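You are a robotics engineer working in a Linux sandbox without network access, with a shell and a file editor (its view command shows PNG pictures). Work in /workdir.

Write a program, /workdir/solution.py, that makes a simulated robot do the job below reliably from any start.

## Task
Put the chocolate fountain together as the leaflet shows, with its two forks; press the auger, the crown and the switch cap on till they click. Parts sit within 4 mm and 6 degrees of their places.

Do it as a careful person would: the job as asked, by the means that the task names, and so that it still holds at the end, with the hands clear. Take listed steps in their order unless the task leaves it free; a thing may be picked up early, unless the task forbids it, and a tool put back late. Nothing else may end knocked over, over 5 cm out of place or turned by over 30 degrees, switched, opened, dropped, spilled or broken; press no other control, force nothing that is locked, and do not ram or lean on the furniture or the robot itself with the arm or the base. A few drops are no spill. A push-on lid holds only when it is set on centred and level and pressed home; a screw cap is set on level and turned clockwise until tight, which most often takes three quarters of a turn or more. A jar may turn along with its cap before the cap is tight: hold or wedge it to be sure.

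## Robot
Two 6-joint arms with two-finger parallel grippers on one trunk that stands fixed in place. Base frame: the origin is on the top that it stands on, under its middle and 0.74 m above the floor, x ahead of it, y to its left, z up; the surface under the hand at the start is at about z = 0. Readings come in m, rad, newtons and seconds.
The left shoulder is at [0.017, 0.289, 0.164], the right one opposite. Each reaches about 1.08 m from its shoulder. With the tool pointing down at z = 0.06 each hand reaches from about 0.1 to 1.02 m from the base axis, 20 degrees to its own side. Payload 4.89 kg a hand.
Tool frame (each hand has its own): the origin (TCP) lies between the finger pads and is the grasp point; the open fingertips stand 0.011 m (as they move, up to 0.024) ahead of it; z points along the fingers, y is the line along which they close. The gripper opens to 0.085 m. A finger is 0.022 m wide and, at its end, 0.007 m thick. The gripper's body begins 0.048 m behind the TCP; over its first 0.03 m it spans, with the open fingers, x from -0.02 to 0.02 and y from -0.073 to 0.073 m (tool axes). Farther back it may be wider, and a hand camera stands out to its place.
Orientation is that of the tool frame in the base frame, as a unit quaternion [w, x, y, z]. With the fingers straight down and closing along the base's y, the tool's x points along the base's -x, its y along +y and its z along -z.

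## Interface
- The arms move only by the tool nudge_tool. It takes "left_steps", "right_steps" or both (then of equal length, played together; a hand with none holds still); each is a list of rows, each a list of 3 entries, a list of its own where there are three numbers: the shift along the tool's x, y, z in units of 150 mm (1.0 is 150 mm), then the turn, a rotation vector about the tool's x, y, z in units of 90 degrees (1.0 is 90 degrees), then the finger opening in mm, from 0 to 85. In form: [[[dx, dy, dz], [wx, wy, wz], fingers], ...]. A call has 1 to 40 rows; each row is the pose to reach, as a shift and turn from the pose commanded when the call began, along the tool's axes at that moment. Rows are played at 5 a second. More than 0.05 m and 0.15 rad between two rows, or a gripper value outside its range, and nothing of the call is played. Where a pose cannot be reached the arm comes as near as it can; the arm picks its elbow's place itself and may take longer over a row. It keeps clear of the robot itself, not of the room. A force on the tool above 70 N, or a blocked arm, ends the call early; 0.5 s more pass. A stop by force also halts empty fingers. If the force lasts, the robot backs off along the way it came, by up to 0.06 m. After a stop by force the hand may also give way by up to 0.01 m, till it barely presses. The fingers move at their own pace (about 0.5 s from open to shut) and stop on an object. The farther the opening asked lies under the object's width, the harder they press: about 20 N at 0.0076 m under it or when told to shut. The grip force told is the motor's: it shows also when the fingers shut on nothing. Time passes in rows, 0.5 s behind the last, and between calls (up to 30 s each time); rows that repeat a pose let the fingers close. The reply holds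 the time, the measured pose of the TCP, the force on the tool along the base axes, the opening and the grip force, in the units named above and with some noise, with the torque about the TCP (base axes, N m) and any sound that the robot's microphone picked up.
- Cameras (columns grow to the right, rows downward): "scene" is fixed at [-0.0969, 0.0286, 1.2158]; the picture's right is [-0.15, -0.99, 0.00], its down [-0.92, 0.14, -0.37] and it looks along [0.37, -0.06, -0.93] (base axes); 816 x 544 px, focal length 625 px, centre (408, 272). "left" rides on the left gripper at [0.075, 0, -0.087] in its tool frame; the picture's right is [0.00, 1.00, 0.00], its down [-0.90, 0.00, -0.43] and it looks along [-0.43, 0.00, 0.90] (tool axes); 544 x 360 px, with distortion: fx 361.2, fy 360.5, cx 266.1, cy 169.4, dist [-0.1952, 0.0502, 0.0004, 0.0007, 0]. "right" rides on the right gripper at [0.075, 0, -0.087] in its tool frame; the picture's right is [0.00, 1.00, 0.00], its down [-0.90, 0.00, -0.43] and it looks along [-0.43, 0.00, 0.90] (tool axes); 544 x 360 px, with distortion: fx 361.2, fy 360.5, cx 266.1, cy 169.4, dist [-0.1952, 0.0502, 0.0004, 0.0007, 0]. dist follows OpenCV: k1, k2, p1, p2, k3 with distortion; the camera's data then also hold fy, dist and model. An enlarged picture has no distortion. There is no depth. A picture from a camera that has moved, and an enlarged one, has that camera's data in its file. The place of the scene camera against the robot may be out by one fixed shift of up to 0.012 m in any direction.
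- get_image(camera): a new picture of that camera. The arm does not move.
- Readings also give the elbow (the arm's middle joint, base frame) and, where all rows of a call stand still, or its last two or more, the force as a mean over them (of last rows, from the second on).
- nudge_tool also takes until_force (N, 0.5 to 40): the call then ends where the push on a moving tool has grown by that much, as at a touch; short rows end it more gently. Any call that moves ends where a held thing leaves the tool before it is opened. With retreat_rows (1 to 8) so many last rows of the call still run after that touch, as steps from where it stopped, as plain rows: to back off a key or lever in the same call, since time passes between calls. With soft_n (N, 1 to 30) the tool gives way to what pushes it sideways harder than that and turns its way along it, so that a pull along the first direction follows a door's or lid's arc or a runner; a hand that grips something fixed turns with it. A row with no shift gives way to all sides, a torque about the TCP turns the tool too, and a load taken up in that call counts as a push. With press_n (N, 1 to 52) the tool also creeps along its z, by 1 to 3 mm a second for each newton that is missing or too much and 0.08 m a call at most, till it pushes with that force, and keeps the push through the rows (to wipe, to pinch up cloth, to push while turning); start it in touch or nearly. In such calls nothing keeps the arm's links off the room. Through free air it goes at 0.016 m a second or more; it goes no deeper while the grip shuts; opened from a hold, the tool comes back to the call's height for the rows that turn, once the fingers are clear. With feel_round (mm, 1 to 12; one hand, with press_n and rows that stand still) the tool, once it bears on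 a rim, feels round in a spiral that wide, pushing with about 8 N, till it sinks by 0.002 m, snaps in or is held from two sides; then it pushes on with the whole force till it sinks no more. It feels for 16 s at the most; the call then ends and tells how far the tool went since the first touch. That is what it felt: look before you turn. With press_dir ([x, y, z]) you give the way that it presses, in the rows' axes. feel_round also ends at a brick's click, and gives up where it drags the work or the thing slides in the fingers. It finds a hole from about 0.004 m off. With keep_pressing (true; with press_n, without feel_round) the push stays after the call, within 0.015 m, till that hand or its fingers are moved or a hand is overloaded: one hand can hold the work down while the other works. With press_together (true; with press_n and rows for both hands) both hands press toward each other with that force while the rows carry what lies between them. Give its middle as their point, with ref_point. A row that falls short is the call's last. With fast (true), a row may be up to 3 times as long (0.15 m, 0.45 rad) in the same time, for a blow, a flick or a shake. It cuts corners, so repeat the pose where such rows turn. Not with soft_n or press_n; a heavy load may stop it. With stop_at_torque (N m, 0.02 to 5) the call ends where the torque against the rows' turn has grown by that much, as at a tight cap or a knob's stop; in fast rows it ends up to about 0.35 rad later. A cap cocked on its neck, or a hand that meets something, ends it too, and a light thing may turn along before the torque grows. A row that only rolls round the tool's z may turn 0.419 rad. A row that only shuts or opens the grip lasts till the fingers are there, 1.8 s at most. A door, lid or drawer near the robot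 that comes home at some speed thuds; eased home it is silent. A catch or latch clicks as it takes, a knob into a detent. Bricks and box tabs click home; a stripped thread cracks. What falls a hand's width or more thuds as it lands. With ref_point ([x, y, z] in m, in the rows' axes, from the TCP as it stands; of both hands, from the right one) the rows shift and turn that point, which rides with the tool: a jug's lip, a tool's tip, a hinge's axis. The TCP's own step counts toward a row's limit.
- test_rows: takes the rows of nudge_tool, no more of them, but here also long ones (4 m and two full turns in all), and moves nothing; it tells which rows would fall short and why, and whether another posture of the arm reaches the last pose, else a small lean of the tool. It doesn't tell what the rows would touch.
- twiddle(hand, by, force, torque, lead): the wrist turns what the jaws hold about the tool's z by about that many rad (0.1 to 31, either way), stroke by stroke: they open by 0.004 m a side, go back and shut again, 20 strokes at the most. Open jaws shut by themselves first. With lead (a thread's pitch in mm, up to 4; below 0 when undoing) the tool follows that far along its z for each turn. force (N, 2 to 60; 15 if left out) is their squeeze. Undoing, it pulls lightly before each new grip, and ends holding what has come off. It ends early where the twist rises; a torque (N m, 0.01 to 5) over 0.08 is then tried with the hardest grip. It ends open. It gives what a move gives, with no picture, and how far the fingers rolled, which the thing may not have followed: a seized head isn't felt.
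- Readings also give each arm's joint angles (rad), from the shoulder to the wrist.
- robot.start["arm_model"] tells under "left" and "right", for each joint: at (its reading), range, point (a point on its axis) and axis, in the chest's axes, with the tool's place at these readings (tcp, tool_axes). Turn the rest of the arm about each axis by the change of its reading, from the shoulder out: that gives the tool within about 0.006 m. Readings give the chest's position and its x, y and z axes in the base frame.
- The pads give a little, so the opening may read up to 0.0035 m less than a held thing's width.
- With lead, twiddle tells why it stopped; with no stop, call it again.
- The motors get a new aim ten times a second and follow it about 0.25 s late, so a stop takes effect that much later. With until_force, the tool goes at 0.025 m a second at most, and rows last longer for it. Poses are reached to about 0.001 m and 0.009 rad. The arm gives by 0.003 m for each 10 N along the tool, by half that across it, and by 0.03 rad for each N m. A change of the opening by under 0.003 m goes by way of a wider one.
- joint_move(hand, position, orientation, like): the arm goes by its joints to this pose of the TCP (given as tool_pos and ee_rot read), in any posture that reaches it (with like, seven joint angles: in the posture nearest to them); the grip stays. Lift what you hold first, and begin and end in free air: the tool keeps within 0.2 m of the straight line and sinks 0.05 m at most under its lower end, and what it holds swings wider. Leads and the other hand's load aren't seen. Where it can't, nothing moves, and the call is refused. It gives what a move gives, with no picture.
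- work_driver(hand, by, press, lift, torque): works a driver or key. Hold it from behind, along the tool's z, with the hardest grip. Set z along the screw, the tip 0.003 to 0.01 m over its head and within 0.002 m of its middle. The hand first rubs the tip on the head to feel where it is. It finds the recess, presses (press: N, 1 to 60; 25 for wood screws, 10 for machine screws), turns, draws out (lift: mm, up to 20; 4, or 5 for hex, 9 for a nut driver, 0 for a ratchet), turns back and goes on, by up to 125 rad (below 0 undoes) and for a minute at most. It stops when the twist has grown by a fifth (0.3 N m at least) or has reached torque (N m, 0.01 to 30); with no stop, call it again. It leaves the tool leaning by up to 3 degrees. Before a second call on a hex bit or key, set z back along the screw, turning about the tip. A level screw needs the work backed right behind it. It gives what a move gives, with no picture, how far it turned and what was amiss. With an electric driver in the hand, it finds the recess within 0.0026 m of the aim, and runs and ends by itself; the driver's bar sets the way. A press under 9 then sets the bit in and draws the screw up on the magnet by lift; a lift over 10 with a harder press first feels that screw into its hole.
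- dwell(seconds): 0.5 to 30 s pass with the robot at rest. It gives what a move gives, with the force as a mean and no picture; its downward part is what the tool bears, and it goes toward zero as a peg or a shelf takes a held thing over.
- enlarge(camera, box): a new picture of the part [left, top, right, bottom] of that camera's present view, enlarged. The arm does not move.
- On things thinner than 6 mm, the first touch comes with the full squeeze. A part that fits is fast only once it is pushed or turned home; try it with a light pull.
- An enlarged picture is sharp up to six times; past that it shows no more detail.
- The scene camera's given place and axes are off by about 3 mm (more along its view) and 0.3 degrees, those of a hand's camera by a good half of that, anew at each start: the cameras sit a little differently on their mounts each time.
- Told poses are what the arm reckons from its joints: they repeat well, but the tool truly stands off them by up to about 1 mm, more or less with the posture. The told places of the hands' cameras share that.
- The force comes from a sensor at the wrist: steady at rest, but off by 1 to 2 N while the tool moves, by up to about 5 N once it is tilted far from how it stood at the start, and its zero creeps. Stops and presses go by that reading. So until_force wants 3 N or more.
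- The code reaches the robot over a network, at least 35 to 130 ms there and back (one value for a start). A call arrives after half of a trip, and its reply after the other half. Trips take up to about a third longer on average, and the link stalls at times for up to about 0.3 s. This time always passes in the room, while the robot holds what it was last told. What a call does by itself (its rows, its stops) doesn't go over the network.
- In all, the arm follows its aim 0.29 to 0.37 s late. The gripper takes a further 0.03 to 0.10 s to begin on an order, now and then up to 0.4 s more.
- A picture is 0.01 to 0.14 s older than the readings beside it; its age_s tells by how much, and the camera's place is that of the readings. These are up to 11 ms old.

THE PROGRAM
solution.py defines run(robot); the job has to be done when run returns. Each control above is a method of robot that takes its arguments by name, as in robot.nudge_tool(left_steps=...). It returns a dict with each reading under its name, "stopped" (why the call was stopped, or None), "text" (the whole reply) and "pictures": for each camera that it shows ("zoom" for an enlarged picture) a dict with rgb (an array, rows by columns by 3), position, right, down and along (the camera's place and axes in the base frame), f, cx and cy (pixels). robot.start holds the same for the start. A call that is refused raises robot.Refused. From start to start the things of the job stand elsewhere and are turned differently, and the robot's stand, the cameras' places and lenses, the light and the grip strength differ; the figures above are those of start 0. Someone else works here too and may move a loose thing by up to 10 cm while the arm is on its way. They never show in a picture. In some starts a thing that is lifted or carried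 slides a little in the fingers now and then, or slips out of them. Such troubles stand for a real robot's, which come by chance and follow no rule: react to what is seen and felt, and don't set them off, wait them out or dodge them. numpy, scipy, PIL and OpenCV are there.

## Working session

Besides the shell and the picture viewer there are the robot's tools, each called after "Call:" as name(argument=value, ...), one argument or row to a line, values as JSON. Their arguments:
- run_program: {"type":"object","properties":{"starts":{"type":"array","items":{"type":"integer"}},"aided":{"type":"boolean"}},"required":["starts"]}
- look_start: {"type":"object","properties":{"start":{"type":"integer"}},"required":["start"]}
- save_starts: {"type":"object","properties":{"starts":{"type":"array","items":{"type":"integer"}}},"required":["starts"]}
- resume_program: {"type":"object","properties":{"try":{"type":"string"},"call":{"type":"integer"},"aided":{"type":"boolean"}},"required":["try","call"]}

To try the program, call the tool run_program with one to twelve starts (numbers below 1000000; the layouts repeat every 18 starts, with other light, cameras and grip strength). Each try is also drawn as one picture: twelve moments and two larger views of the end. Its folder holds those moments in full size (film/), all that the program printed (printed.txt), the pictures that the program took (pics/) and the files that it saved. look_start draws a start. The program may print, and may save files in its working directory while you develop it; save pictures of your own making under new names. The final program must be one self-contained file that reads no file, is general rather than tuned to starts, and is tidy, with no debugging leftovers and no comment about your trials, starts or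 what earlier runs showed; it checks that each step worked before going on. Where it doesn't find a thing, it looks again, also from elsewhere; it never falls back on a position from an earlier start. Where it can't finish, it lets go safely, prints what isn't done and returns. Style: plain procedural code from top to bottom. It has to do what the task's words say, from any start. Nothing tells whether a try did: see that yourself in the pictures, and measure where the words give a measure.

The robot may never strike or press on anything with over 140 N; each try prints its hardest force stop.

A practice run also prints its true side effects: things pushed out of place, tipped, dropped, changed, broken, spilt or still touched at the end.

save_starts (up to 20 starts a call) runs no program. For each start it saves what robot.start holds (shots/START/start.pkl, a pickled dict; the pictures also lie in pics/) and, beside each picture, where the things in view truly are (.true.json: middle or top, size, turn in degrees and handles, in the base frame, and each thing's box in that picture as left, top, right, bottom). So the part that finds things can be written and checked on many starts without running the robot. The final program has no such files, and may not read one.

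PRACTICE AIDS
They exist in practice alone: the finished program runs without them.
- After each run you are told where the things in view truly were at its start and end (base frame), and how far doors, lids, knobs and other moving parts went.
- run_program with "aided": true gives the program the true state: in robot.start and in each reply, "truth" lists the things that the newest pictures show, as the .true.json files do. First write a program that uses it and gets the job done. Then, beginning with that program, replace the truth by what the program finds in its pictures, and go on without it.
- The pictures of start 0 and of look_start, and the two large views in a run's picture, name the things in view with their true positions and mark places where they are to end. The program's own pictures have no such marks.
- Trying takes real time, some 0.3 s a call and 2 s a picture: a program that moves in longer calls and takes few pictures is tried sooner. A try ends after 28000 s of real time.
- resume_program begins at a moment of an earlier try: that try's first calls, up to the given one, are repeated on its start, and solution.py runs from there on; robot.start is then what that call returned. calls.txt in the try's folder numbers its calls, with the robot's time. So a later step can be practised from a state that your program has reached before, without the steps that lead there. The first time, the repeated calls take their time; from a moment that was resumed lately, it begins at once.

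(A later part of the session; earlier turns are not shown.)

```bash
cd /workdir && cat src/30_motion.py src/70_grasp.py src/80_plan.py
```

```text
# ---------------------------------------------------------------------------
# Moving
# ---------------------------------------------------------------------------

TRAVEL_GAP = 0.02
OVER_ALL = 0.155    # an empty hand keeps above the tallest loose part, which may not be where it was seen
LEVERS = np.array([0.6, 0.6, 0.45, 0.25, 0.25, 0.12])       # how far the hand goes for each joint's turn
HEARD = []          # the sounds that moves have made


def rows_to(hand, poses):
    place, axes = tool_now(hand)
    shifts = (poses[0] - place) @ axes / 0.15
    turns = Rotation.from_matrix(axes.T @ poses[1]).as_rotvec() / (np.pi / 2)
    for k in range(1, len(turns)):
        if np.linalg.norm(turns[k] - turns[k - 1]) > 2:
            turns[k] -= 4 * unit(turns[k])
    return [[shift.tolist(), spin.tolist(), ASKED[hand] / MM] for shift, spin in zip(shifts, turns)]


def nudge(robot, hand, rows, **options):
    """Plays rows; tells why they were stopped, if they were."""
    try:
        NOW.update(robot.nudge_tool(**{hand + "_steps": rows}, **options))
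    except robot.Refused:
        return "refused"
    HEARD.extend(told for told in NOW["text"].splitlines() if told.startswith("heard"))
    return NOW["stopped"]


def play(robot, hand, poses, **options):
    for first in range(0, len(poses[0]), 40):
        stopped = nudge(robot, hand, rows_to(hand, picked(poses, slice(first, first + 40))), **options)
        if stopped:
            return stopped
    return None


def line(start, end, step):
    """Poses from one to the other, without the first."""
    spin = Rotation.from_matrix(end[1] @ start[1].T).as_rotvec()
    count = int(np.ceil(max(np.linalg.norm(end[0] - start[0]), 0.3 * np.linalg.norm(spin), 1e-6) / step))
    shares = np.arange(1, count + 1)[:, None] / count
    return start[0] + shares * (end[0] - start[0]), turn(shares * spin) @ start[1]


def joined(*paths):
    return np.concatenate([path[0] for path in paths]), np.concatenate([path[1] for path in paths])


def picked(poses, index):
    return poses[0][index], poses[1][index]


def slide(robot, hand, goal, step=0.015, **options):
    path = line(tool_now(hand), goal, step)
    return play(robot, hand, joined(path, picked(path, [-1])), **options)


def settle(robot, hand, goal):
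    """Goes to a near pose and takes out what is left of the error."""
    for _ in range(3):
        stopped = slide(robot, hand, goal)
        place, axes = tool_now(hand)
        if stopped or (np.linalg.norm(place - goal[0]) < 0.3 * MM and np.abs(axes - goal[1]).max() < 0.003):
            break
    return stopped


def set_fingers(robot, hand, opening):
    ASKED[hand] = float(np.clip(opening, 0, WIDE_OPEN))
    nudge(robot, hand, [[[0, 0, 0], [0, 0, 0], ASKED[hand] / MM]] * 3)


def joint_line(corners):
    """Joint angles along straight legs between corners, about a centimetre of the hand apart."""
    legs = [corners[0][None]]
    for start, end in zip(corners, corners[1:]):
        legs.append(np.linspace(start, end, 2 + int(np.abs(end - start) @ LEVERS / 0.01))[1:])
    return np.concatenate(legs)


def raised(hand, joints, rise):
    place, axes = tool_poses(hand, joints)
    return solve_joints(hand, (place + rise * UP, axes))[0]


def roomy(hand, postures, ends):
    """Which postures of a way keep their distance; close to its ends they may be as tight as those are."""
    postures = np.r_[ends, postures]
    gaps, places = free_gap(hand, postures), tool_poses(hand, postures)[0]
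    wanted = gaps[:2] - 0.002 + 0.15 * np.linalg.norm(places[2:, None] - places[:2], axis=-1)
    return gaps[2:] >= np.minimum(wanted.min(1), TRAVEL_GAP)


def all_roomy(hand, way, ends):
    return roomy(hand, way[3::6], ends).all() and roomy(hand, way, ends).all()


def arched_ways(hand, ends):
    """Ways that go up, across and down, the low ones first."""
    yield joint_line(ends)
    heights = tool_poses(hand, ends)[0][:, 2]
    for level in np.arange(heights.min() + 0.03, 0.5, 0.035):
        tops = [raised(hand, end, max(level - z, 0)) for end, z in zip(ends, heights)]
        if np.isfinite(tops).all():
            yield joint_line([ends[0], *tops, ends[1]])


def winding_ways(hand, ends):
    """Ways round what stands between: trees of clear legs grow from both ends, toward random postures."""
    trees = [[[end]] for end in ends]
    for tree, end in zip(trees, ends):
        tops = [raised(hand, end, rise) for rise in (0.04, 0.08, 0.14)]
        tree += [[end, top] for top in tops if np.isfinite(top).all() and all_roomy(hand, joint_line([end, top]), ends)]
    spreads = np.linspace(0.1, 1, 400)[:, None] * [0.5, 0.8, 0.8, 0.8, 0.8, 1]
    aims = ends[0] + RANDOM.uniform(size=(400, 1)) * (ends[1] - ends[0]) + RANDOM.normal(0, spreads)
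    aims = np.clip(aims, JOINT_LOW, JOINT_HIGH)
    aims = aims[(tool_poses(hand, aims)[0][:, 2] > OVER_ALL + 0.025) & (free_gap(hand, aims) > TRAVEL_GAP + 0.01)]
    for aim in aims[:80]:
        reached = []
        for tree in trees:
            branch = min(tree, key=lambda corners: np.abs(corners[-1] - aim) @ LEVERS)
            leg = joint_line([branch[-1], aim])
            clear = np.argmin(np.r_[roomy(hand, leg, ends), False])
            reached.append(clear == len(leg))
            if reached[-1] or clear > 8:
                tree.append(branch + [aim if reached[-1] else leg[clear - 5]])
        if all(reached):
            yield joint_line(trees[0][-1] + trees[1][-1][-2::-1])


def find_way(hand, goal):
    """Clear ways to these joint angles; for an empty hand, the high ones come first."""
    ends, lower = np.array([joints_now(hand), goal]), []
    for way in arched_ways(hand, ends):
        if all_roomy(hand, way, ends):
            places = tool_poses(hand, way)[0]
            slopes = places[[0, -1], 2] + np.linalg.norm((places[:, None] - places[[0, -1]])[..., :2], axis=-1)
            if hand in HELD or np.all(places[:, 2] > np.minimum(slopes.min(1), OVER_ALL + 0.025) - 0.01):
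                yield way
            else:
                lower.append(way)
    yield from islice(winding_ways(hand, ends), 2)
    yield from lower


def paced(hand, way, step):
    """Rows along a way, gathering speed at its start and easing off at its end."""
    places, axes = tool_poses(hand, way)
    spins = Rotation.from_matrix(axes[1:] @ axes[:-1].transpose(0, 2, 1)).magnitude()
    length = np.r_[0, np.cumsum(np.maximum(np.linalg.norm(np.diff(places, axis=0), axis=1), 0.32 * spins) + 1e-6)]
    count = int(length[-1] / step) + 3
    speeds = np.minimum(1, 0.4 * np.minimum(np.arange(1, count + 1), np.arange(count, 0, -1)))
    marks = np.r_[np.cumsum(speeds) / speeds.sum(), 1] * length[-1]
    return tool_poses(hand, np.stack([np.interp(marks, length, angles) for angles in way.T], -1))


def reachable(robot, hand, poses):
    """Asks the robot whether it would follow these poses."""
    some = np.unique(np.linspace(0, len(poses[0]) - 1, 40).round().astype(int))
    try:
        return "fall short" not in robot.test_rows(**{hand + "_steps": rows_to(hand, picked(poses, some))})["text"]
    except robot.Refused:
        return False


def parking_places(hand):
    """Folded postures, turned to various sides."""
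    places = np.array([[SIDE[hand] * np.radians(yaw), shoulder, elbow, shoulder + elbow, np.pi / 2, 0]
                       for shoulder, elbow in ((-0.55, 1.75), (-0.8, 1.6), (-0.35, 1.0))
                       for yaw in -SIDE[hand] * np.array([0, 20, 45, 75, -20, -45])])
    return places[arm_gap(hand, places, HELD.get(hand)) > 0.03]


def gap_to_parked(hand, joints):
    """How far an arm that reaches toward the other one stays from it, when that is parked as well as can be."""
    gaps = np.ones(len(joints))
    near = np.linalg.norm(tool_poses(hand, joints)[0] - ARM_FOOT[OTHER[hand]], axis=1) < 0.42
    if near.any():
        gaps[near] = np.max([gap_between_arms(hand, joints[near], place) for place in parking_places(OTHER[hand])], 0)
    return gaps


def room_left(hand, postures, other_joints):
    """The gap between the arms along a way; its end counts most, as the rest of it can bend."""
    gaps = gap_between_arms(hand, postures, other_joints, HELD.get(hand))
    return min(gaps[0], max(gaps.min(), 0.04 + gaps.min() / 10))


def make_way(robot, hand, goal):
    """Parks the other arm where it leaves room for the way to these joint angles, unless it does already."""
    other, postures = OTHER[hand], joint_line([goal, joints_now(hand)])[::4]
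    staying = room_left(hand, postures, joints_now(other))
    if staying < 0.07:
        places = parking_places(other)
        rooms = np.array([room_left(hand, postures, place) for place in places])
        best = np.argmax(np.minimum(rooms, 0.15) - 0.0003 * np.arange(len(rooms)))
        if rooms[best] > staying + 0.005 and not follow(robot, other, places[best]):
            follow(robot, hand, parking_places(hand)[0])
            follow(robot, other, places[best])


def follow(robot, hand, goal, then=None):
    """Takes a clear way to these joint angles, provided that the poses `then` can be reached from there."""
    for _, way in zip(range(3), find_way(hand, goal)):
        poses = paced(hand, way, 0.03 if hand in HELD else 0.042)
        if reachable(robot, hand, poses if then is None else joined(poses, then)):
            stopped = play(robot, hand, poses)
            return not stopped and np.linalg.norm(tool_now(hand)[0] - poses[0][-1]) < 0.005
    return False


def travel(robot, hand, goal, then=None):
    """Moves the other arm aside if need be, and goes to these joint angles."""
    make_way(robot, hand, goal)
    return follow(robot, hand, goal, then)


# ---------------------------------------------------------------------------
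# Choosing grasps
# ---------------------------------------------------------------------------

# The bands that the pads may hold, as (radius, from height, to height) in mm.
BANDS = {"cap": [(13, 0, 14.7)], "basin": [(26.4, 4, 28)], "auger": [(4, 104, 125)],
         "tower": [(14.75, 100, 130), (17.25, 72, 100), (19.75, 42, 72)], "large tier": [(24.1, 18.3, 32)],
         "middle tier": [(21.7, 18.3, 32)], "small tier": [(19.2, 18.3, 32)],
         "crown": [(25, 22, 23), (18.7, 0, 11)], "fork": [(6, 84, 118), (5.7, 66, 88), (4.5, 44, 64)]}
BEST_TILT = {"basin": 20, "large tier": 40, "middle tier": 30, "small tier": 30}
SPARE = 0.012       # how much wider than a part the fingers open
SPINS = yawed(np.arange(0, 360, 10))
GROUND = ("table", "board", "base")
SHUNNED = []        # tool poses at which a grasp has failed
NO_WAY = {hand: [] for hand in SIDE}    # places to which each hand has found no way

# Grasps are kept that clear the ground by this much where the part stands, lies and is upside down.
ANY = -np.inf
GROUND_NEEDS = np.array([(ANY, 7, ANY), (ANY, 4, ANY), (ANY, 2.5, ANY), (ANY, 1.7, ANY), (ANY, ANY, ANY),
                         (2.5, ANY, ANY), (4, ANY, ANY), (7, ANY, ANY), (-0.5, 2.2, ANY), (2.2, 2.2, ANY),
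                         (4, 4, ANY), (ANY, 2.2, 2.2)]) * MM


def over_ground(name, balls, lean):
    """How high sets of balls in a part's frame are over the ground when the part rests at a lean."""
    upward = turn([0, np.radians(lean), 0])[:, 2]
    return ((balls[..., :3] - height(name) / 2 * UP) @ upward - balls[..., 3]).min(1) + resting_height(name, lean)


@lru_cache(None)
def grasps(name):
    """Ways to hold a part, the best first: their merits, widths and the tool's poses in the part's frame."""
    found, small = [], half_size(name) < 0.03
    for band, (r, low, high) in enumerate(np.array(BANDS[PIECES[name][0][0]]) * MM):
        tip, touch = tip_reach(2 * r), np.linspace(low, high, 15)[:, None] * UP
        aims = np.array([(x, 0, -depth) for x in range(-8 - 2 * small, 9 + 2 * small)
                         for depth in (*range(2, 10), *range(10, 24, 2))]) * MM + tip * UP
        for tilt in range(-160, 161, 10) if small else range(-130, 131, 10):
            axes = TOOL_DOWN @ turn([0, np.radians(tilt), 0])
            places = (low + high) / 2 * UP - aims @ axes.T
            x, _, z = ((touch - places[:, None]) @ axes).transpose(2, 0, 1)
            inside = np.minimum(0.011 - abs(x), np.minimum(tip - z, z - tip + 0.035))
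            balls = placed(hand_balls(round(2 * r + 0.005, 3)), (places, np.broadcast_to(axes, (len(places), 3, 3))))
            gaps = gap_to({name: (NOWHERE, EYE)}, balls)
            merits = (np.minimum((inside > MM).mean(1) * (high - low), 0.022) / 0.012
                      + np.minimum(inside.max(1), 0.007) / 0.005 + aims[:, 2] / 0.1 - abs(aims[:, 0]) / 0.04
                      + np.minimum(gaps / 0.002 - 1.2, 0) - abs(tilt - BEST_TILT.get(name, 0)) / 60 - 0.3 * band)
            merits[(gaps < 1.4 * MM) | (inside.max(1) < min(4 * MM, r / 2 + 0.1 * MM))] = -np.inf
            lows = np.stack([over_ground(name, balls * [np.sign(tilt + 1), 1, 1, 1], lean)
                             for lean in steady_leans(name)], -1)
            clear = np.all(lows > GROUND_NEEDS[:, None], -1)
            if small and 80 <= abs(tilt) <= 110:
                clear = np.r_[clear, clear[0] & (aims[:, 0] * [[1], [-1]] > 9.5 * MM)]
            chosen = set(np.argmax(np.where(clear, merits, -np.inf), 1)[clear.any(1)])
            found += [(merits[k], 2 * r, places[k], axes) for k in chosen if np.isfinite(merits[k])]
    merits, widths, places, axes = (np.array(column) for column in zip(*sorted(found, key=lambda grasp: -grasp[0])))
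    return merits, widths, (places, axes)


def round_about(pose, tool):
    """The tool's poses for a grasp at every bearing round a part."""
    level = unit(np.cross(UP, pose[1][:, 2]) + 1e-9 * EYE[1])
    axes = np.stack([np.cross(level, pose[1][:, 2]), level, pose[1][:, 2]], -1)
    return compose((pose[0], (axes if lean_of(pose) > 5 else pose[1]) @ SPINS), tool)


def lifted(pose, rise):
    return pose[0] + rise * UP, pose[1]


def ease(hands, poses, width, things, rise):
    """For each hand, how well it can come straight down to each pose and leave again; -inf if it can't."""
    joints = np.array([[solve_joints(hand, lifted(poses, up)) for up in (0, rise)] for hand in hands])
    solved = np.isfinite(joints).all((1, 3))
    corners = hand_balls(round(width, 3))[::5]
    usable = solved.any(0) & ((poses[0][:, 2:] + poses[1][:, 2] @ corners[:, :3].T - corners[:, 3]).min(1) > 0)
    gaps = np.full(len(usable), 0.015)
    for up, opening in [(0, width)] + [(up, width + SPARE) for up in np.linspace(0, rise, 2 + int(rise / 0.025))]:
        balls = placed(hand_balls(round(opening, 3)), lifted(picked(poses, usable), up))
        gaps[usable] = np.minimum(gaps[usable], np.minimum(
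            gap_to({name: things[name] for name in things if name not in GROUND}, balls, 0.015),
            2 * gap_to({name: things[name] for name in things if name in GROUND}, balls, 0.008)))
        usable &= gaps > 0.003
    merits = np.full(solved.shape, -np.inf)
    for hand, angles, good, own_merits in zip(hands, joints, solved & usable, merits):
        if good.any():
            room = np.min([np.minimum(arm_gap(hand, level[good]), gap_to_parked(hand, level[good]) - 0.015)
                           for level in angles], 0)
            margin = np.minimum(angles - JOINT_LOW, JOINT_HIGH - angles)[:, good].min((0, 2))
            space = np.log(gaps[good] / 0.015) + 1.5 * np.log(np.maximum(room, MM) / 0.05)
            posture = np.minimum(margin, 0.5) - 0.5 - 0.15 * abs(angles[0, good, 5])
            barred = sum(np.linalg.norm(poses[0][good] - place, axis=1) < 0.1 for place in NO_WAY[hand])
            own_merits[good] = np.where(room > 0.018, space + posture - barred, -np.inf)
    for place, axes in SHUNNED:
        merits -= 2 * ((np.linalg.norm(poses[0] - place, axis=1) < 0.02) & (np.abs(poses[1] - axes).max((1, 2)) < 0.45))
    return merits


def access(name, pose, things, rise=0.06, wanted=True):
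    """The ease of the wanted grasps on a part in some pose, by hand, grasp and bearing."""
    _, widths, tools = grasps(name)
    merits = np.full((len(SIDE), len(widths), len(SPINS)), -np.inf)
    for width in np.unique(widths):
        alike = np.flatnonzero((widths == width) & wanted)
        for some in (alike[first:first + 20] for first in range(0, len(alike), 20)):
            poses = joined(*(round_about(pose, picked(tools, k)) for k in some))
            merits[:, some] = ease(SIDE, poses, width, things, rise).reshape(len(SIDE), len(some), -1)
    return merits


def turning_cost(name):
    """What it costs in merit to turn a part about its axis; only a fork shows its bearing."""
    return 2.0 if "fork" in name else 0.1


def best_plan(name, takes, goal, puts):
    """The best way to bring a part from where it is to a goal, given its access at both."""
    merits, widths, tools = grasps(name)
    totals = merits[:, None] + takes + np.maximum(puts, puts.max(2, keepdims=True) - turning_cost(name))
    hand, grasp, spin = np.unravel_index(np.argmax(totals), totals.shape)
    tool = picked(round_about(WORLD[name], picked(tools, grasp)), spin)
    return {"merit": totals.max(), "name": name, "hand": list(SIDE)[hand], "width": widths[grasp],
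            "tool": compose(invert(WORLD[name]), tool), "goal": goal}


def free_spots(name, centre, things, kept_free=()):
    """A few level places with plenty of room and far from the table's edge, the better and nearer ones first."""
    size, board = half_size(name), WORLD["board"]
    spots = board[0] + grid(np.arange(-0.26, 0.25, 0.02), np.arange(-0.5, 0.51, 0.02), 0.03) @ board[1].T
    spots = spots[(abs(past_edge(spots)) > size + 0.005) & (spots[:, 1] > ARM_FOOT["right"][1] + size)]
    gaps = [distance_to(other, pose, spots) for other, pose in things.items() if other not in ("table", "board")]
    gaps += [np.linalg.norm((spots - point)[:, :2], axis=1) - 0.13 for point in (*ARM_FOOT.values(), *kept_free)]
    room = np.min(gaps, 0) - size
    merits = np.where(room > 0.012, np.minimum(room, 0.07), -np.inf)
    merits += 0.03 * (past_edge(spots) < 0) - 0.05 * np.linalg.norm(spots - centre, axis=1)
    for _ in range(6):
        best = np.argmax(merits)
        if np.isfinite(merits[best]):
            yield spots[best]
        merits[np.linalg.norm(spots - spots[best], axis=1) < 0.12] = -np.inf


def resting_goals(name, spot):
    """The poses in which a part can be left at a spot, the upright one first."""
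    axes = np.r_[[UP], axes_at(steady_leans(name)[1], 8)][("fork" in name):]
    return [picked(resting_poses(name, spot[None], axis), 0) for axis in axes]


# ---------------------------------------------------------------------------
# Choosing the next move
# ---------------------------------------------------------------------------

# The leaflet's steps: what each part goes onto, where on the base, its foot's height over the board once it is
# seated, and the height of what it has to pass over.
STEPS = {"cap": ("switch", SWITCH_AT, 0.0165, 0.026),
         "basin": ("motor", NOWHERE, 0.058, 0.081),
         "auger": ("motor", NOWHERE, 0.0705, 0.092),
         "tower": ("basin", NOWHERE, 0.062, 0.195),
         "large tier": ("tower", NOWHERE, 0.092, 0.195),
         "middle tier": ("tower", NOWHERE, 0.1215, 0.195),
         "small tier": ("tower", NOWHERE, 0.150, 0.195),
         "crown": ("tower", NOWHERE, 0.1845, 0.195),
         "green fork": ("sleeve", SLEEVE_AT["green fork"], 0.013, 0.063),
         "yellow fork": ("sleeve", SLEEVE_AT["yellow fork"], 0.013, 0.063)}
CLICKING = ("cap", "auger", "crown")
HOVER = 0.016
EASY = -1.2         # a plan of this merit is taken without looking for a better one
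DETOUR = 0.7        # what it costs in merit to put a part down on the way


def target_of(name):
    """The pose of what a part goes onto."""
    onto, at, _, _ = STEPS[name]
    return WORLD[onto] if onto in MOUNTED else compose(WORLD["base"], (at, EYE))


def seat_of(name):
    return target_of(name)[0] * [1, 1, 0] + (BOARD_TOP + STEPS[name][2]) * UP, EYE


def hover_rise(name):
    return STEPS[name][3] + HOVER - STEPS[name][2]


def possible(merits):
    """Which grasps can be reached at all."""
    return np.isfinite(merits).any((0, 2))


def best_of(plans):
    return max(plans, key=lambda plan: plan["merit"], default={"merit": -np.inf})


def straight_plan(name, things):
    """The best plan that takes a part to its seat; the less good grasps are tried only if need be."""
    for wanted in (np.arange(len(grasps(name)[0])) < 16, True):
        takes = access(name, WORLD[name], things, wanted=wanted)
        plan = best_plan(name, takes, None, access(name, seat_of(name), things, hover_rise(name), possible(takes)))
        if plan["merit"] > 0.5:
            break
    return plan


def shifting_plan(name, things, kept_free=()):
    """The best plan that leaves a part at a free spot from where it can go straight to its seat."""
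    takes, options = access(name, WORLD[name], things), []
    if possible(takes).any():
        at_seat = access(name, seat_of(name), things, hover_rise(name))
        for spot in free_spots(name, middle(name, WORLD[name]), things, kept_free):
            for goal in resting_goals(name, spot):
                there = access(name, goal, things, wanted=possible(takes) | possible(at_seat))
                plan, onward = best_plan(name, takes, goal, there), best_plan(name, there, None, at_seat)["merit"]
                worse, better = sorted([plan["merit"], onward])
                options.append(dict(plan, merit=0.8 * worse + 0.2 * better - DETOUR))
                if best_of(options)["merit"] > EASY + 0.5:
                    return best_of(options)
    return best_of(options)


def take_merit(name, things):
    return np.max(grasps(name)[0][:, None] + access(name, WORLD[name], things))


def next_plan(name):
    """The plan to carry out now for a part: its goal is None if it leads to the seat.

    A part that can't go straight there is first put down in a better way, or a neighbour is moved aside."""
    centre, options = middle(name, WORLD[name]), [straight_plan(name, world_without(name))]
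    if best_of(options)["merit"] < EASY:
        options.append(shifting_plan(name, world_without(name)))
    apart = {other: np.linalg.norm(middle(other, WORLD[other]) - centre) - half_size(other)
             for other in loose_parts() if other in world_without(name)}
    for other in sorted(apart, key=lambda other: apart[other] + ("fork" in other)):
        if best_of(options)["merit"] < EASY - 1.5 and apart[other] < 0.15:
            freed = take_merit(name, world_without(name, other))
            if freed > take_merit(name, world_without(name)) + 0.7:
                plan = shifting_plan(other, world_without(other), [centre])
                options.append(dict(plan, merit=min(plan["merit"], freed - 2 * DETOUR)))
    return best_of(options) if np.isfinite(best_of(options)["merit"]) else None
```

```bash
cd /workdir && cat src/40_vision.py
```

```text
# ---------------------------------------------------------------------------
# Pictures
# ---------------------------------------------------------------------------

MOUNT = {hand: np.zeros(6) for hand in SIDE}    # each camera's shift and turn off its told place
MOUNT_SLACK = np.array([1.5 * MM, 1.5 * MM, 2.5 * MM, 0.003, 0.003, 0.003])
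WOOD = {}                                       # hand: the table's colour in its camera
BLANK = -1.0                                    # marks pixels that show a thing already known


def camera(view):
    error = MOUNT[view["hand"]]
    return view["position"] + error[:3] @ view["axes"] + BIAS[view["hand"]], turn(error[3:]).T @ view["axes"]


def project(view, points):
    """Columns, rows and depths."""
    eye, axes = camera(view)
    local = (points - eye.astype(points.dtype)) @ axes.T.astype(points.dtype)
    depth = np.maximum(local[..., 2], 0.01)
    x, y = np.clip(local[..., 0] / depth, -3, 3), np.clip(local[..., 1] / depth, -3, 3)
    if "dist" in view:
        k1, k2, p1, p2, k3 = map(float, view["dist"])
        square = x * x + y * y
        gain = 1 + square * (k1 + square * (k2 + square * k3)) + 2 * (p1 * y + p2 * x)
        x, y = x * gain + p2 * square, y * gain + p1 * square
    return view["f"] * x + view["cx"], view.get("fy", view["f"]) * y + view["cy"], depth


def sample(image, columns, rows, blend=cv2.INTER_LINEAR):
    count = columns.size
    maps = np.zeros((2, -(-max(count, 1) // 1024) * 1024), np.float32)
    maps[:, :count] = columns.ravel(), rows.ravel()
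    values = cv2.remap(image, *maps.reshape(2, -1, 1024), blend)
    return values.reshape(-1, *image.shape[2:])[:count].reshape(*columns.shape, *image.shape[2:])


def view_from(hand, picture):
    """A picture, with the depth at which the robot itself blocks each pixel."""
    view = dict(picture, hand=hand, axes=np.array([picture[key] for key in ("right", "down", "along")]), cache={})
    view["log"] = np.log(cv2.GaussianBlur(picture["rgb"].astype(np.float32), (0, 0), 0.7) + 10)
    pole = [(-0.232 * rise, 0, 0.11 + rise, 0.024) for rise in np.arange(0, 0.7, 0.025)]
    balls = [pole, [(x, 0, 0.103, 0.036) for x in np.linspace(-0.09, 0.045, 6)], [(0, 0, 0.03, 0.058)]]
    for side in SIDE:
        balls += [placed(hand_balls(round(NOW[side + "_opening"], 3))[:-2], tool_now(side))[0] + [0, 0, 0, 0.8 * MM],
                  arm_balls(side, joints_now(side))[0] + [0, 0, 0, 0.008]]
    balls = np.concatenate(balls)
    columns, rows, depths = project(view, balls[:, :3])
    view["blocked"] = np.full(view["log"].shape[:2], 9.0, np.float32)
    for k in np.argsort(-depths):
        if depths[k] > balls[k, 3] + 0.02:
            cv2.circle(view["blocked"], (int(columns[k]), int(rows[k])), int(view["f"] * balls[k, 3] / depths[k]) + 1,
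                       float(depths[k] - balls[k, 3]), -1)
    view["blocked"][[0, 1, -2, -1]] = view["blocked"][:, [0, 1, -2, -1]] = 0
    return view


def unexplained(views, things):
    """The pictures with these things blanked out."""
    blanked = []
    for view in views:
        blocked, (eye, axes) = cv2.erode(view["blocked"], np.ones((7, 7))), camera(view)
        for name, pose in things.items():
            for points in cover_points(name):
                points = pose[0] + points @ pose[1].T
                local = (points - eye) @ axes.T
                ahead = np.hypot(local[:, 0], local[:, 1]) < 1.6 * local[:, 2]
                if ahead.sum() > 2:
                    hull = cv2.convexHull(np.int32(np.stack(project(view, points[ahead])[:2], -1)))
                    cv2.fillConvexPoly(blocked, hull, BLANK)
                    cv2.polylines(blocked, [hull], True, BLANK, 1 + int(0.005 * view["f"] / np.median(local[ahead, 2])))
        blanked.append(dict(view, blocked=blocked))
    return blanked


@lru_cache(None)
def cover_points(name):
    """Sets of points whose outlines cover a thing in a picture."""
    if name == "base":
        return [grid(np.linspace(-0.07, 0.07, 8), np.linspace(-0.13, 0.13, 12), 0.013)] + [
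            part_balls(piece)[:, :3] + offset for piece, offset in PIECES[name]]
    if name == "leaflet":
        return [np.concatenate([grid(np.zeros(1), np.linspace(-1, 1, 15) * LEAFLET_HALF) + share * LEAFLET_SIDE
                                for share in np.linspace(0, 1, 12)])]
    if name.endswith("wall"):
        along = EYE[1] if name == "back wall" else EYE[0]
        strip = np.array([span * along + rise * UP for span in (0, 0.05, 0.1) for rise in np.arange(0, 0.6, 0.04)])
        return [strip + start * along for start in np.arange(-1, 1, 0.1)]
    return [part_balls(name)[:, :3]] if name in PIECES else []


def in_sight(view, columns, rows, depths):
    return depths < sample(view["blocked"], columns, rows, cv2.INTER_NEAREST)


def shades(pixels):
    """Redness, greenness and brightness."""
    red, green, blue = np.moveaxis(pixels, -1, 0)
    return np.stack([red - blue, green - (red + blue) / 2, green], -1)


def learn_wood(hand, views):
    pixels = shades(np.concatenate([view["log"][view["blocked"] > 1][::7] for view in views if view["hand"] == hand]))
    wood = (pixels[:, 0] > np.percentile(pixels[:, 0], 40)) & (abs(pixels[:, 1] - np.median(pixels[:, 1])) < 0.1)
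    WOOD[hand] = np.median(pixels[wood], 0)


def colour_map(view, colour):
    """How much each pixel looks like this colour, from 0 to 1."""
    if colour not in view["cache"]:
        redness, greenness, brightness = np.moveaxis(shades(view["log"]) - WOOD[view["hand"]], -1, 0)
        plain = (0.15 - abs(greenness)) / 0.1
        contrast = cv2.blur(abs(brightness - cv2.blur(brightness, (9, 9))), (5, 5))
        evidence = {"wood": [(redness + 0.22) / 0.1],
                    "pale": [(-0.16 - redness) / 0.14, plain],
                    "shiny": [np.maximum((-0.16 - redness) / 0.14, (contrast - 0.1) / 0.08), plain],
                    "cream": [(-0.12 - redness) / 0.1, (brightness + 0.1) / 0.3, plain],
                    "white": [(-0.24 - redness) / 0.14, (brightness + 0.2) / 0.3, plain],
                    "black": [(-0.22 - redness) / 0.14, (0.2 - brightness) / 0.4, plain],
                    "red": [(-0.14 - greenness) / 0.1],
                    "green": [(greenness - 0.1) / 0.1, (0.2 - redness) / 0.2],
                    "yellow": [(greenness - 0.12) / 0.1, (redness - 0.25) / 0.2]}[colour]
        view["cache"][colour] = np.clip(0.5 + np.min(evidence, 0), 0, 1).astype(np.float32)
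    return view["cache"][colour]


def edge_map(view, blur):
    """The edges' directions as doubled angles, of length 1 at a strong edge; the blur is in pixels."""
    if blur not in view["cache"]:
        smooth = cv2.GaussianBlur(view["log"], (0, 0), 0.5 * blur)
        dx, dy = (cv2.Sobel(smooth, cv2.CV_32F, k, 1 - k) / 8 for k in (1, 0))
        xx, yy, xy = ((a * b).sum(-1) for a, b in ((dx, dx), (dy, dy), (dx, dy)))
        field = np.dstack([xx - yy, 2 * xy]) / (xx + yy + (0.1 / (1 + blur)) ** 2)[..., None]
        view["cache"][blur] = cv2.GaussianBlur(field, (0, 0), 0.5 * blur)
    return view["cache"][blur]


# ---------------------------------------------------------------------------
# Outlines, and fitting them to pictures
# ---------------------------------------------------------------------------

COLOURS = {"cap": "black", "basin": "pale", "auger": "white", "tower": "shiny", "large tier": "cream",
           "middle tier": "cream", "small tier": "cream", "crown": "shiny", "green fork": "green",
           "yellow fork": "yellow", "motor": "red", "switch": "pale", "base": "red", "leaflet": "white",
           "board": "wood", "back wall": "pale", "side wall": "pale"}

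# Things with straight edges: lines of corners along these, and points on their face.
LEAFLET_SIDE = np.array([LEAFLET_DEPTH, 0, LEAFLET_HEIGHT])
STRAIGHT = {
    "leaflet": ([[0.6 * LEAFLET_SIDE + [0, LEAFLET_HALF, 0], [0, LEAFLET_HALF, 0.002], [0, -LEAFLET_HALF, 0.002],
                  0.6 * LEAFLET_SIDE - [0, LEAFLET_HALF, 0]]],
                [[0.004, y, 0.008] for y in np.linspace(-0.2, 0.2, 12)]),
    "board": ([[[x, y, BOARD_TOP] for x, y in BOARD_HALF * [[1, 1], [1, -1], [-1, -1], [-1, 1], [1, 1]]]],
              [[0, 0.3, BOARD_TOP], [0, -0.3, BOARD_TOP]]),
    "back wall": ([[[0, -0.55, 0], [0, 0.55, 0]]], [[0, y, 0.025] for y in np.linspace(-0.55, 0.55, 12)]),
    "side wall": ([[[-0.25, 0, 0], [0.3, 0, 0]]], [[x, 0, 0.025] for x in np.linspace(-0.25, 0.3, 12)]),
}


def hidden_by(corners, points, eye):
    """Whether a round body stands between points and the eye, all in its own frame."""
    ray = unit(eye - points)
    rise = np.where(abs(ray[:, 2:]) < 1e-5, 1e-5, ray[:, 2:])
    (r, z), (dr, dz) = corners[:, :2].T, (np.roll(corners, -1, 0) - corners)[:, :2].T
    slope = (ray[:, :2] / rise)[:, None]
    start, along = points[:, None, :2] + slope * (z - points[:, 2:])[..., None], slope * dz[:, None]
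    a, b, c = (along ** 2).sum(-1) - dr ** 2, (start * along).sum(-1) - r * dr, (start ** 2).sum(-1) - r ** 2
    with np.errstate(invalid="ignore", divide="ignore"):
        shares = (-b + np.sqrt(b * b - a * c) * [[[1]], [[-1]]]) / a
        return ((shares >= 0) & (shares <= 1) & ((z + shares * dz - points[:, 2:]) / rise > 0.5 * MM)).any((0, 2))


def round_outline(piece, eye):
    """The rims and flanks of a round piece as seen from an eye in its frame: points, tangents and weights."""
    corners = PROFILES[piece]
    bearing, distance = np.arctan2(eye[1], eye[0]), max(np.hypot(*eye[:2]), 1e-6)
    found = []
    sides = (np.roll(corners, -1, 0) - corners)[:, :2]
    for (r, z, weight), (dr, dz), (dr_before, dz_before) in zip(corners, sides, np.roll(sides, 1, 0)):
        if weight:
            angles = bearing + np.linspace(0, 2 * np.pi, 30 + int(r / MM), endpoint=False)
            x, y = np.cos(angles), np.sin(angles)
            out, up = x * eye[0] + y * eye[1] - r, eye[2] - z
            shows = (weight > 0) | ((out * dz - up * dr) * (out * dz_before - up * dr_before) < 0)
            weights = np.full(len(x), abs(weight) * np.sqrt(r) * 12 / len(x))
            found.append(np.c_[r * x, r * y, z + 0 * x, -y, x, 0 * x, weights][shows])
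        if abs(dz) > 2 * MM and r > 0 and abs(r + (eye[2] - z) * dr / dz) < distance:
            length = np.hypot(dr, dz)
            count = 1 + int(length / 0.003)
            shares = (np.arange(count) + 0.5)[:, None] / count
            for angle in bearing + np.array([1, -1]) * np.arccos((r + (eye[2] - z) * dr / dz) / distance):
                spoke = np.array([np.cos(angle), np.sin(angle), 0])
                flank = dr * spoke + dz * UP
                found.append(np.c_[r * spoke + z * UP + shares * flank, np.tile(flank / length, (count, 1)),
                                   np.full(count, 10 * length / count)])
    found = np.concatenate(found)
    found[:, 6] *= np.linalg.norm(np.cross(found[:, 3:6], unit(eye - found[:, :3])), axis=1)
    return found[~hidden_by(corners, found[:, :3], eye)]


def straight_outline(name):
    found = []
    for corners in np.array(STRAIGHT[name][0], float):
        for start, end in zip(corners, corners[1:]):
            points = np.linspace(start, end, int(np.linalg.norm(end - start) / 0.012))[1:-1]
            found.append(np.c_[points, np.tile(unit(end - start), (len(points), 1)), np.ones(len(points))])
    return np.concatenate(found)


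def outline(name, pose, eye):
    local_eye = (eye - pose[0]) @ pose[1]
    found = np.concatenate([straight_outline(name)] if name in STRAIGHT else
                           [round_outline(piece, local_eye - offset) + np.r_[offset, 0, 0, 0, 0]
                            for piece, offset in PIECES[name]])
    return pose[0] + found[:, :3] @ pose[1].T, found[:, 3:6] @ pose[1].T, found[:, 6]


def unobstructed(points, eye, things):
    """Whether the lines of sight pass the things."""
    clear = np.ones(len(points), bool)
    for name, pose in things.items():
        local, local_eye = (points - pose[0]) @ pose[1], (eye - pose[0]) @ pose[1]
        for planes in BODIES.get(name, ()):
            here, there = (ends @ planes[:, :3].T - planes[:, 3] + 2.5 * MM for ends in (local, local_eye))
            shares = here / np.where(here == there, 1e-9, here - there)
            clear &= np.where(here > there, shares, 0).max(1) >= np.where(here > there, 1, np.minimum(shares, 1)).min(1)
        for piece, offset in PIECES.get(name, ()):
            centre = offset + height(piece) / 2 * UP - local
            aside = np.linalg.norm(np.cross(centre, unit(local_eye - local)), axis=1)
            near = aside < np.hypot(radius(piece), height(piece) / 2)
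            if near.any():
                clear[near] &= ~hidden_by(PROFILES[piece], local[near] - offset, local_eye - offset)
    return clear


def evenly(rows, weights, count):
    marks = np.cumsum(weights)
    return rows[np.searchsorted(marks, (np.arange(count) + 0.5) / count * marks[-1])]


@lru_cache(None)
def templates(piece):
    """Edge points, their tangents and surface points, for eyes 0, 4, ... 180 degrees off the axis toward x."""
    corners = PROFILES[piece]
    skin = []
    for start, end in zip(corners[:, :2], np.roll(corners[:, :2], -1, 0)):
        count = 1 + int(np.linalg.norm(end - start) * (start[0] + end[0]) / 2 / radius(piece) * 1500)
        r, z = (start + RANDOM.uniform(0.15, 0.85, (count, 1)) * (end - start)).T
        angles = RANDOM.uniform(0, 2 * np.pi, count)
        dr, dz = unit(end - start)
        skin.append(np.c_[r * np.cos(angles), r * np.sin(angles), z, dz * np.cos(angles), dz * np.sin(angles),
                          np.full(count, -dr)])
    skin = np.concatenate(skin)
    edges, faces = [], []
    for angle in np.radians(np.arange(0, 181, 4)):
        toward = np.array([np.sin(angle), 0, np.cos(angle)])
        eye = 0.35 * toward + height(piece) / 2 * UP
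        found = round_outline(piece, eye)
        edges.append(evenly(found[:, :6], found[:, 6], 72))
        faces.append(evenly(skin[:, :3], abs(skin[:, 3:] @ toward) * ~hidden_by(corners, skin[:, :3], eye), 24))
    return np.float32(edges), np.float32(faces)


def posed_templates(name, poses, eye, every):
    """Edge points, tangents and surface points in the room, for a batch of poses."""
    places, axes = poses
    if name in STRAIGHT:
        edges, faces = straight_outline(name)[None, ::every], np.array(STRAIGHT[name][1])[None]
    else:
        z, toward = axes[..., 2], unit(eye - middle(name, poses))
        y = unit(np.cross(z, toward) + 1e-7)
        axes = np.stack([np.cross(y, z), y, z], -1)
        index = np.round(degrees_between(z, toward) / 4).astype(int)
        edges, faces = (table[:, ::every][index] for table in templates(PIECES[name][0][0]))
    places, axes = np.float32(places[:, None]), np.float32(axes.transpose(0, 2, 1))
    edges, faces = np.float32(edges), np.float32(faces)
    return places + edges[..., :3] @ axes, edges[..., 3:6] @ axes, places + faces @ axes


def rate(name, poses, views, grain, every=1):
    """How well each pose agrees with the pictures' edges and colours, at a coarseness in metres."""
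    if name == "base":
        pieces = PIECES[name] + [(part, (WORLD[part][0] - WORLD[name][0]) @ WORLD[name][1]) for part in MOUNTED[:2]]
        return sum(rate(piece, (poses[0] + poses[1] @ offset, poses[1]), views, grain, every)
                   for piece, offset in pieces) / len(pieces)
    sums = np.zeros((4, len(poses[0])))
    for view in views:
        columns, rows, depths = project(view, poses[0])
        margin = 9999 if name in STRAIGHT else view["f"] * 0.1 / depths
        high, wide = np.array(view["blocked"].shape) / 2
        near = np.flatnonzero((abs(columns - wide) < wide + margin) & (abs(rows - high) < high + margin))
        if not len(near):
            continue
        blur = float(2 ** np.clip(np.round(np.log2(grain * view["f"] / np.median(depths[near]))), 0, 4))
        for batch in np.array_split(near, 1 + len(near) // 4000):
            points, tangents, faces = posed_templates(name, picked(poses, batch), camera(view)[0], every)
            at, ahead, on_face = project(view, points), project(view, points + tangents * MM), project(view, faces)
            du, dv = ahead[0] - at[0], ahead[1] - at[1]
            field, seen = sample(edge_map(view, blur), *at[:2]), in_sight(view, *at)
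            agree = (field[..., 0] * (dv * dv - du * du) - field[..., 1] * 2 * du * dv) / (du * du + dv * dv + 1e-9)
            face_seen = in_sight(view, *on_face)
            tint = sample(colour_map(view, COLOURS[name]), *on_face[:2]) if name in COLOURS else 1
            counted = seen + 0.5 * (sample(view["blocked"], *at[:2], cv2.INTER_NEAREST) == BLANK)
            sums[:, batch] += (agree * seen).mean(1), counted.mean(1), (tint * face_seen).mean(1), face_seen.mean(1)
    return sums[0] / (sums[1] + 0.1 + 0.07 * len(views)) * (0.25 + 0.75 * sums[2] / (sums[3] + 0.01))


def slack(shift, lean=0.0, spin=0.0, axes=EYE):
    """How far a pose may be off, as columns of (shift, turn); the angles are in degrees."""
    sizes = np.r_[np.ones(3) * shift, np.radians(np.r_[np.ones(2) * lean, spin])]
    return np.kron(np.eye(2), axes) * sizes


def nudged(pose, change, pivot):
    spin = turn(change[..., 3:])
    return pivot + change[..., :3] + spin @ (pose[0] - pivot), spin @ pose[1]


def pivot_of(name, pose):
    return middle(name, pose) if name in PIECES else pose[0]


def climb(name, pose, views, freedom, grains, pivot=None):
    """Random search round a pose, ever finer; gives the best pose and its rating."""
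    pivot = pivot_of(name, pose) if pivot is None else pivot
    best, spread = np.zeros(6), np.eye(6)
    for grain in np.repeat(grains, 2):
        tries = best + np.r_[np.zeros((1, 6)), RANDOM.normal(size=(250, 6)) @ spread]
        ratings = rate(name, nudged(pose, tries @ freedom.T, pivot), views, grain)
        order = np.argsort(0.004 * (tries ** 2).sum(1) - ratings)[:25]
        best, spread = tries[order[:4]].mean(0), (tries[order] - tries[order].mean(0)).T
        spread = np.linalg.cholesky(spread @ spread.T / 25 + 1e-4 * np.eye(6)).T
    return nudged(pose, freedom @ best, pivot), ratings[order[0]]


def edges_across(name, pose, view, reach, things):
    """Looks across the outline; gives its points, normals and weights, and the offsets and strengths of edges."""
    eye = camera(view)[0]
    points, tangents, weights = outline(name, pose, eye)
    keep = in_sight(view, *project(view, points))
    share = weights[keep].sum() / weights.sum()
    if share < 0.15:
        return None
    keep[keep] = unobstructed(points[keep], eye, things)
    if keep.sum() < 12:
        return None
    points, tangents, weights = points[keep], tangents[keep], weights[keep] / weights.sum()
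    normals = unit(np.cross(tangents, points - eye))
    pixel = np.median(project(view, points)[2]) / view["f"]
    step = max(0.6 * pixel, 0.08 * MM)
    offsets = np.arange(-int(reach / step) - 6, int(reach / step) + 7) * step
    probes = (points[:, None, None] + offsets[:, None, None] * normals[:, None, None]
              + np.linspace(-1, 1, 5)[:, None] * min(3 * pixel, 1.2 * MM) * tangents[:, None, None])
    values = sample(view["log"], *project(view, probes)[:2]).mean(2)
    slopes = np.linalg.norm(values[:, 3:] - values[:, :-3], axis=-1)
    before, here, after = slopes[:, :-2], slopes[:, 1:-1], slopes[:, 2:]
    peaks = (here > before) & (here >= after)
    where = offsets[2:-3] + step * (0.5 + (after - before) / np.maximum(4 * here - 2 * before - 2 * after, 1e-9))
    return points, normals, weights, np.where(peaks, where, 1.0), peaks * here ** 2 / (here ** 2 + 0.07 ** 2), pixel


def mount_gains(view, points, normals):
    """How far points seem to move along the normals for each unit of the camera mount's slack."""
    eye, axes = camera(view)
    return np.c_[normals @ axes.T, np.cross(points - eye, normals) @ axes.T] * -MOUNT_SLACK


def fit(name, pose, views, freedom, pivot=None, mount_of=None):
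    """Least squares on the nearest edges; gives the pose and the share of the outline that lies on edges.

    Each picture may be a little off by itself.  With `mount_of` (a hand), that camera's mount is fitted as well."""
    pivot = pivot_of(name, pose) if pivot is None else pivot
    things = {**WORLD, **{held: compose(tool_now(hand), grip) for hand, (held, grip) in HELD.items()}}
    things = {other: things[other] for other in things
              if other not in (name, "table", "back wall", "side wall") and name not in dict(PIECES.get(other, ()))}
    sights = [pivot - camera(view)[0] for view in views]
    wobbles = [frame_along(unit(sight)) * [0.3 * MM * (len(views) > 1), 0.3 * MM * (len(views) > 1),
                                           0.1 * MM / radius(name) * np.linalg.norm(sight) * (not mount_of)]
               for sight in sights]
    solution, fitted, quality = np.zeros(12 + 3 * len(views)), pose, 0.0
    if mount_of:
        solution[6:12] = MOUNT[mount_of] / MOUNT_SLACK
    for reach in (2 * MM, 1 * MM, 0.6 * MM):
        found = []
        for k, (view, wobble) in enumerate(zip(views, wobbles)):
            own = slice(12 + 3 * k, 15 + 3 * k)
            edges = edges_across(name, (fitted[0] + wobble @ solution[own], fitted[1]), view, reach, things)
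            if edges:
                points, normals, *rest = edges
                gains = np.zeros((len(points), len(solution)))
                gains[:, :6] = np.c_[normals, np.cross(points - pivot, normals)] @ freedom
                gains[:, 6:12] = mount_gains(view, points, normals) * bool(mount_of)
                gains[:, own] = normals @ wobble
                found.append((gains, gains @ solution, *rest))
        if not found:
            return pose, 0.0
        for width in reach * np.array([0.6, 0.5, 0.4, 0.3, 0.3]):
            matrix, pull, matched = np.eye(len(solution)), np.zeros(len(solution)), np.zeros(2)
            for gains, before, weights, where, strengths, pixel in found:
                wanted = where + before[:, None]
                misses = (wanted - (gains @ solution)[:, None]) / np.hypot(width, pixel / 2)
                votes = strengths * np.exp(-0.5 * misses ** 2)
                trust = 40 * weights / (votes.sum(1) + 0.15) / ((0.25 * MM) ** 2 + pixel ** 2 / 4)
                matrix += gains.T @ (gains * (trust * votes.sum(1))[:, None])
                pull += gains.T @ (trust * (votes * wanted).sum(1))
                matched += weights @ votes.max(1), weights.sum()
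            solution, quality = np.linalg.solve(matrix, pull), matched[0] / (matched[1] + 0.05)
        fitted = nudged(pose, freedom @ solution[:6], pivot)
        if mount_of:
            MOUNT[mount_of] = solution[6:12] * MOUNT_SLACK
    return fitted, quality
```

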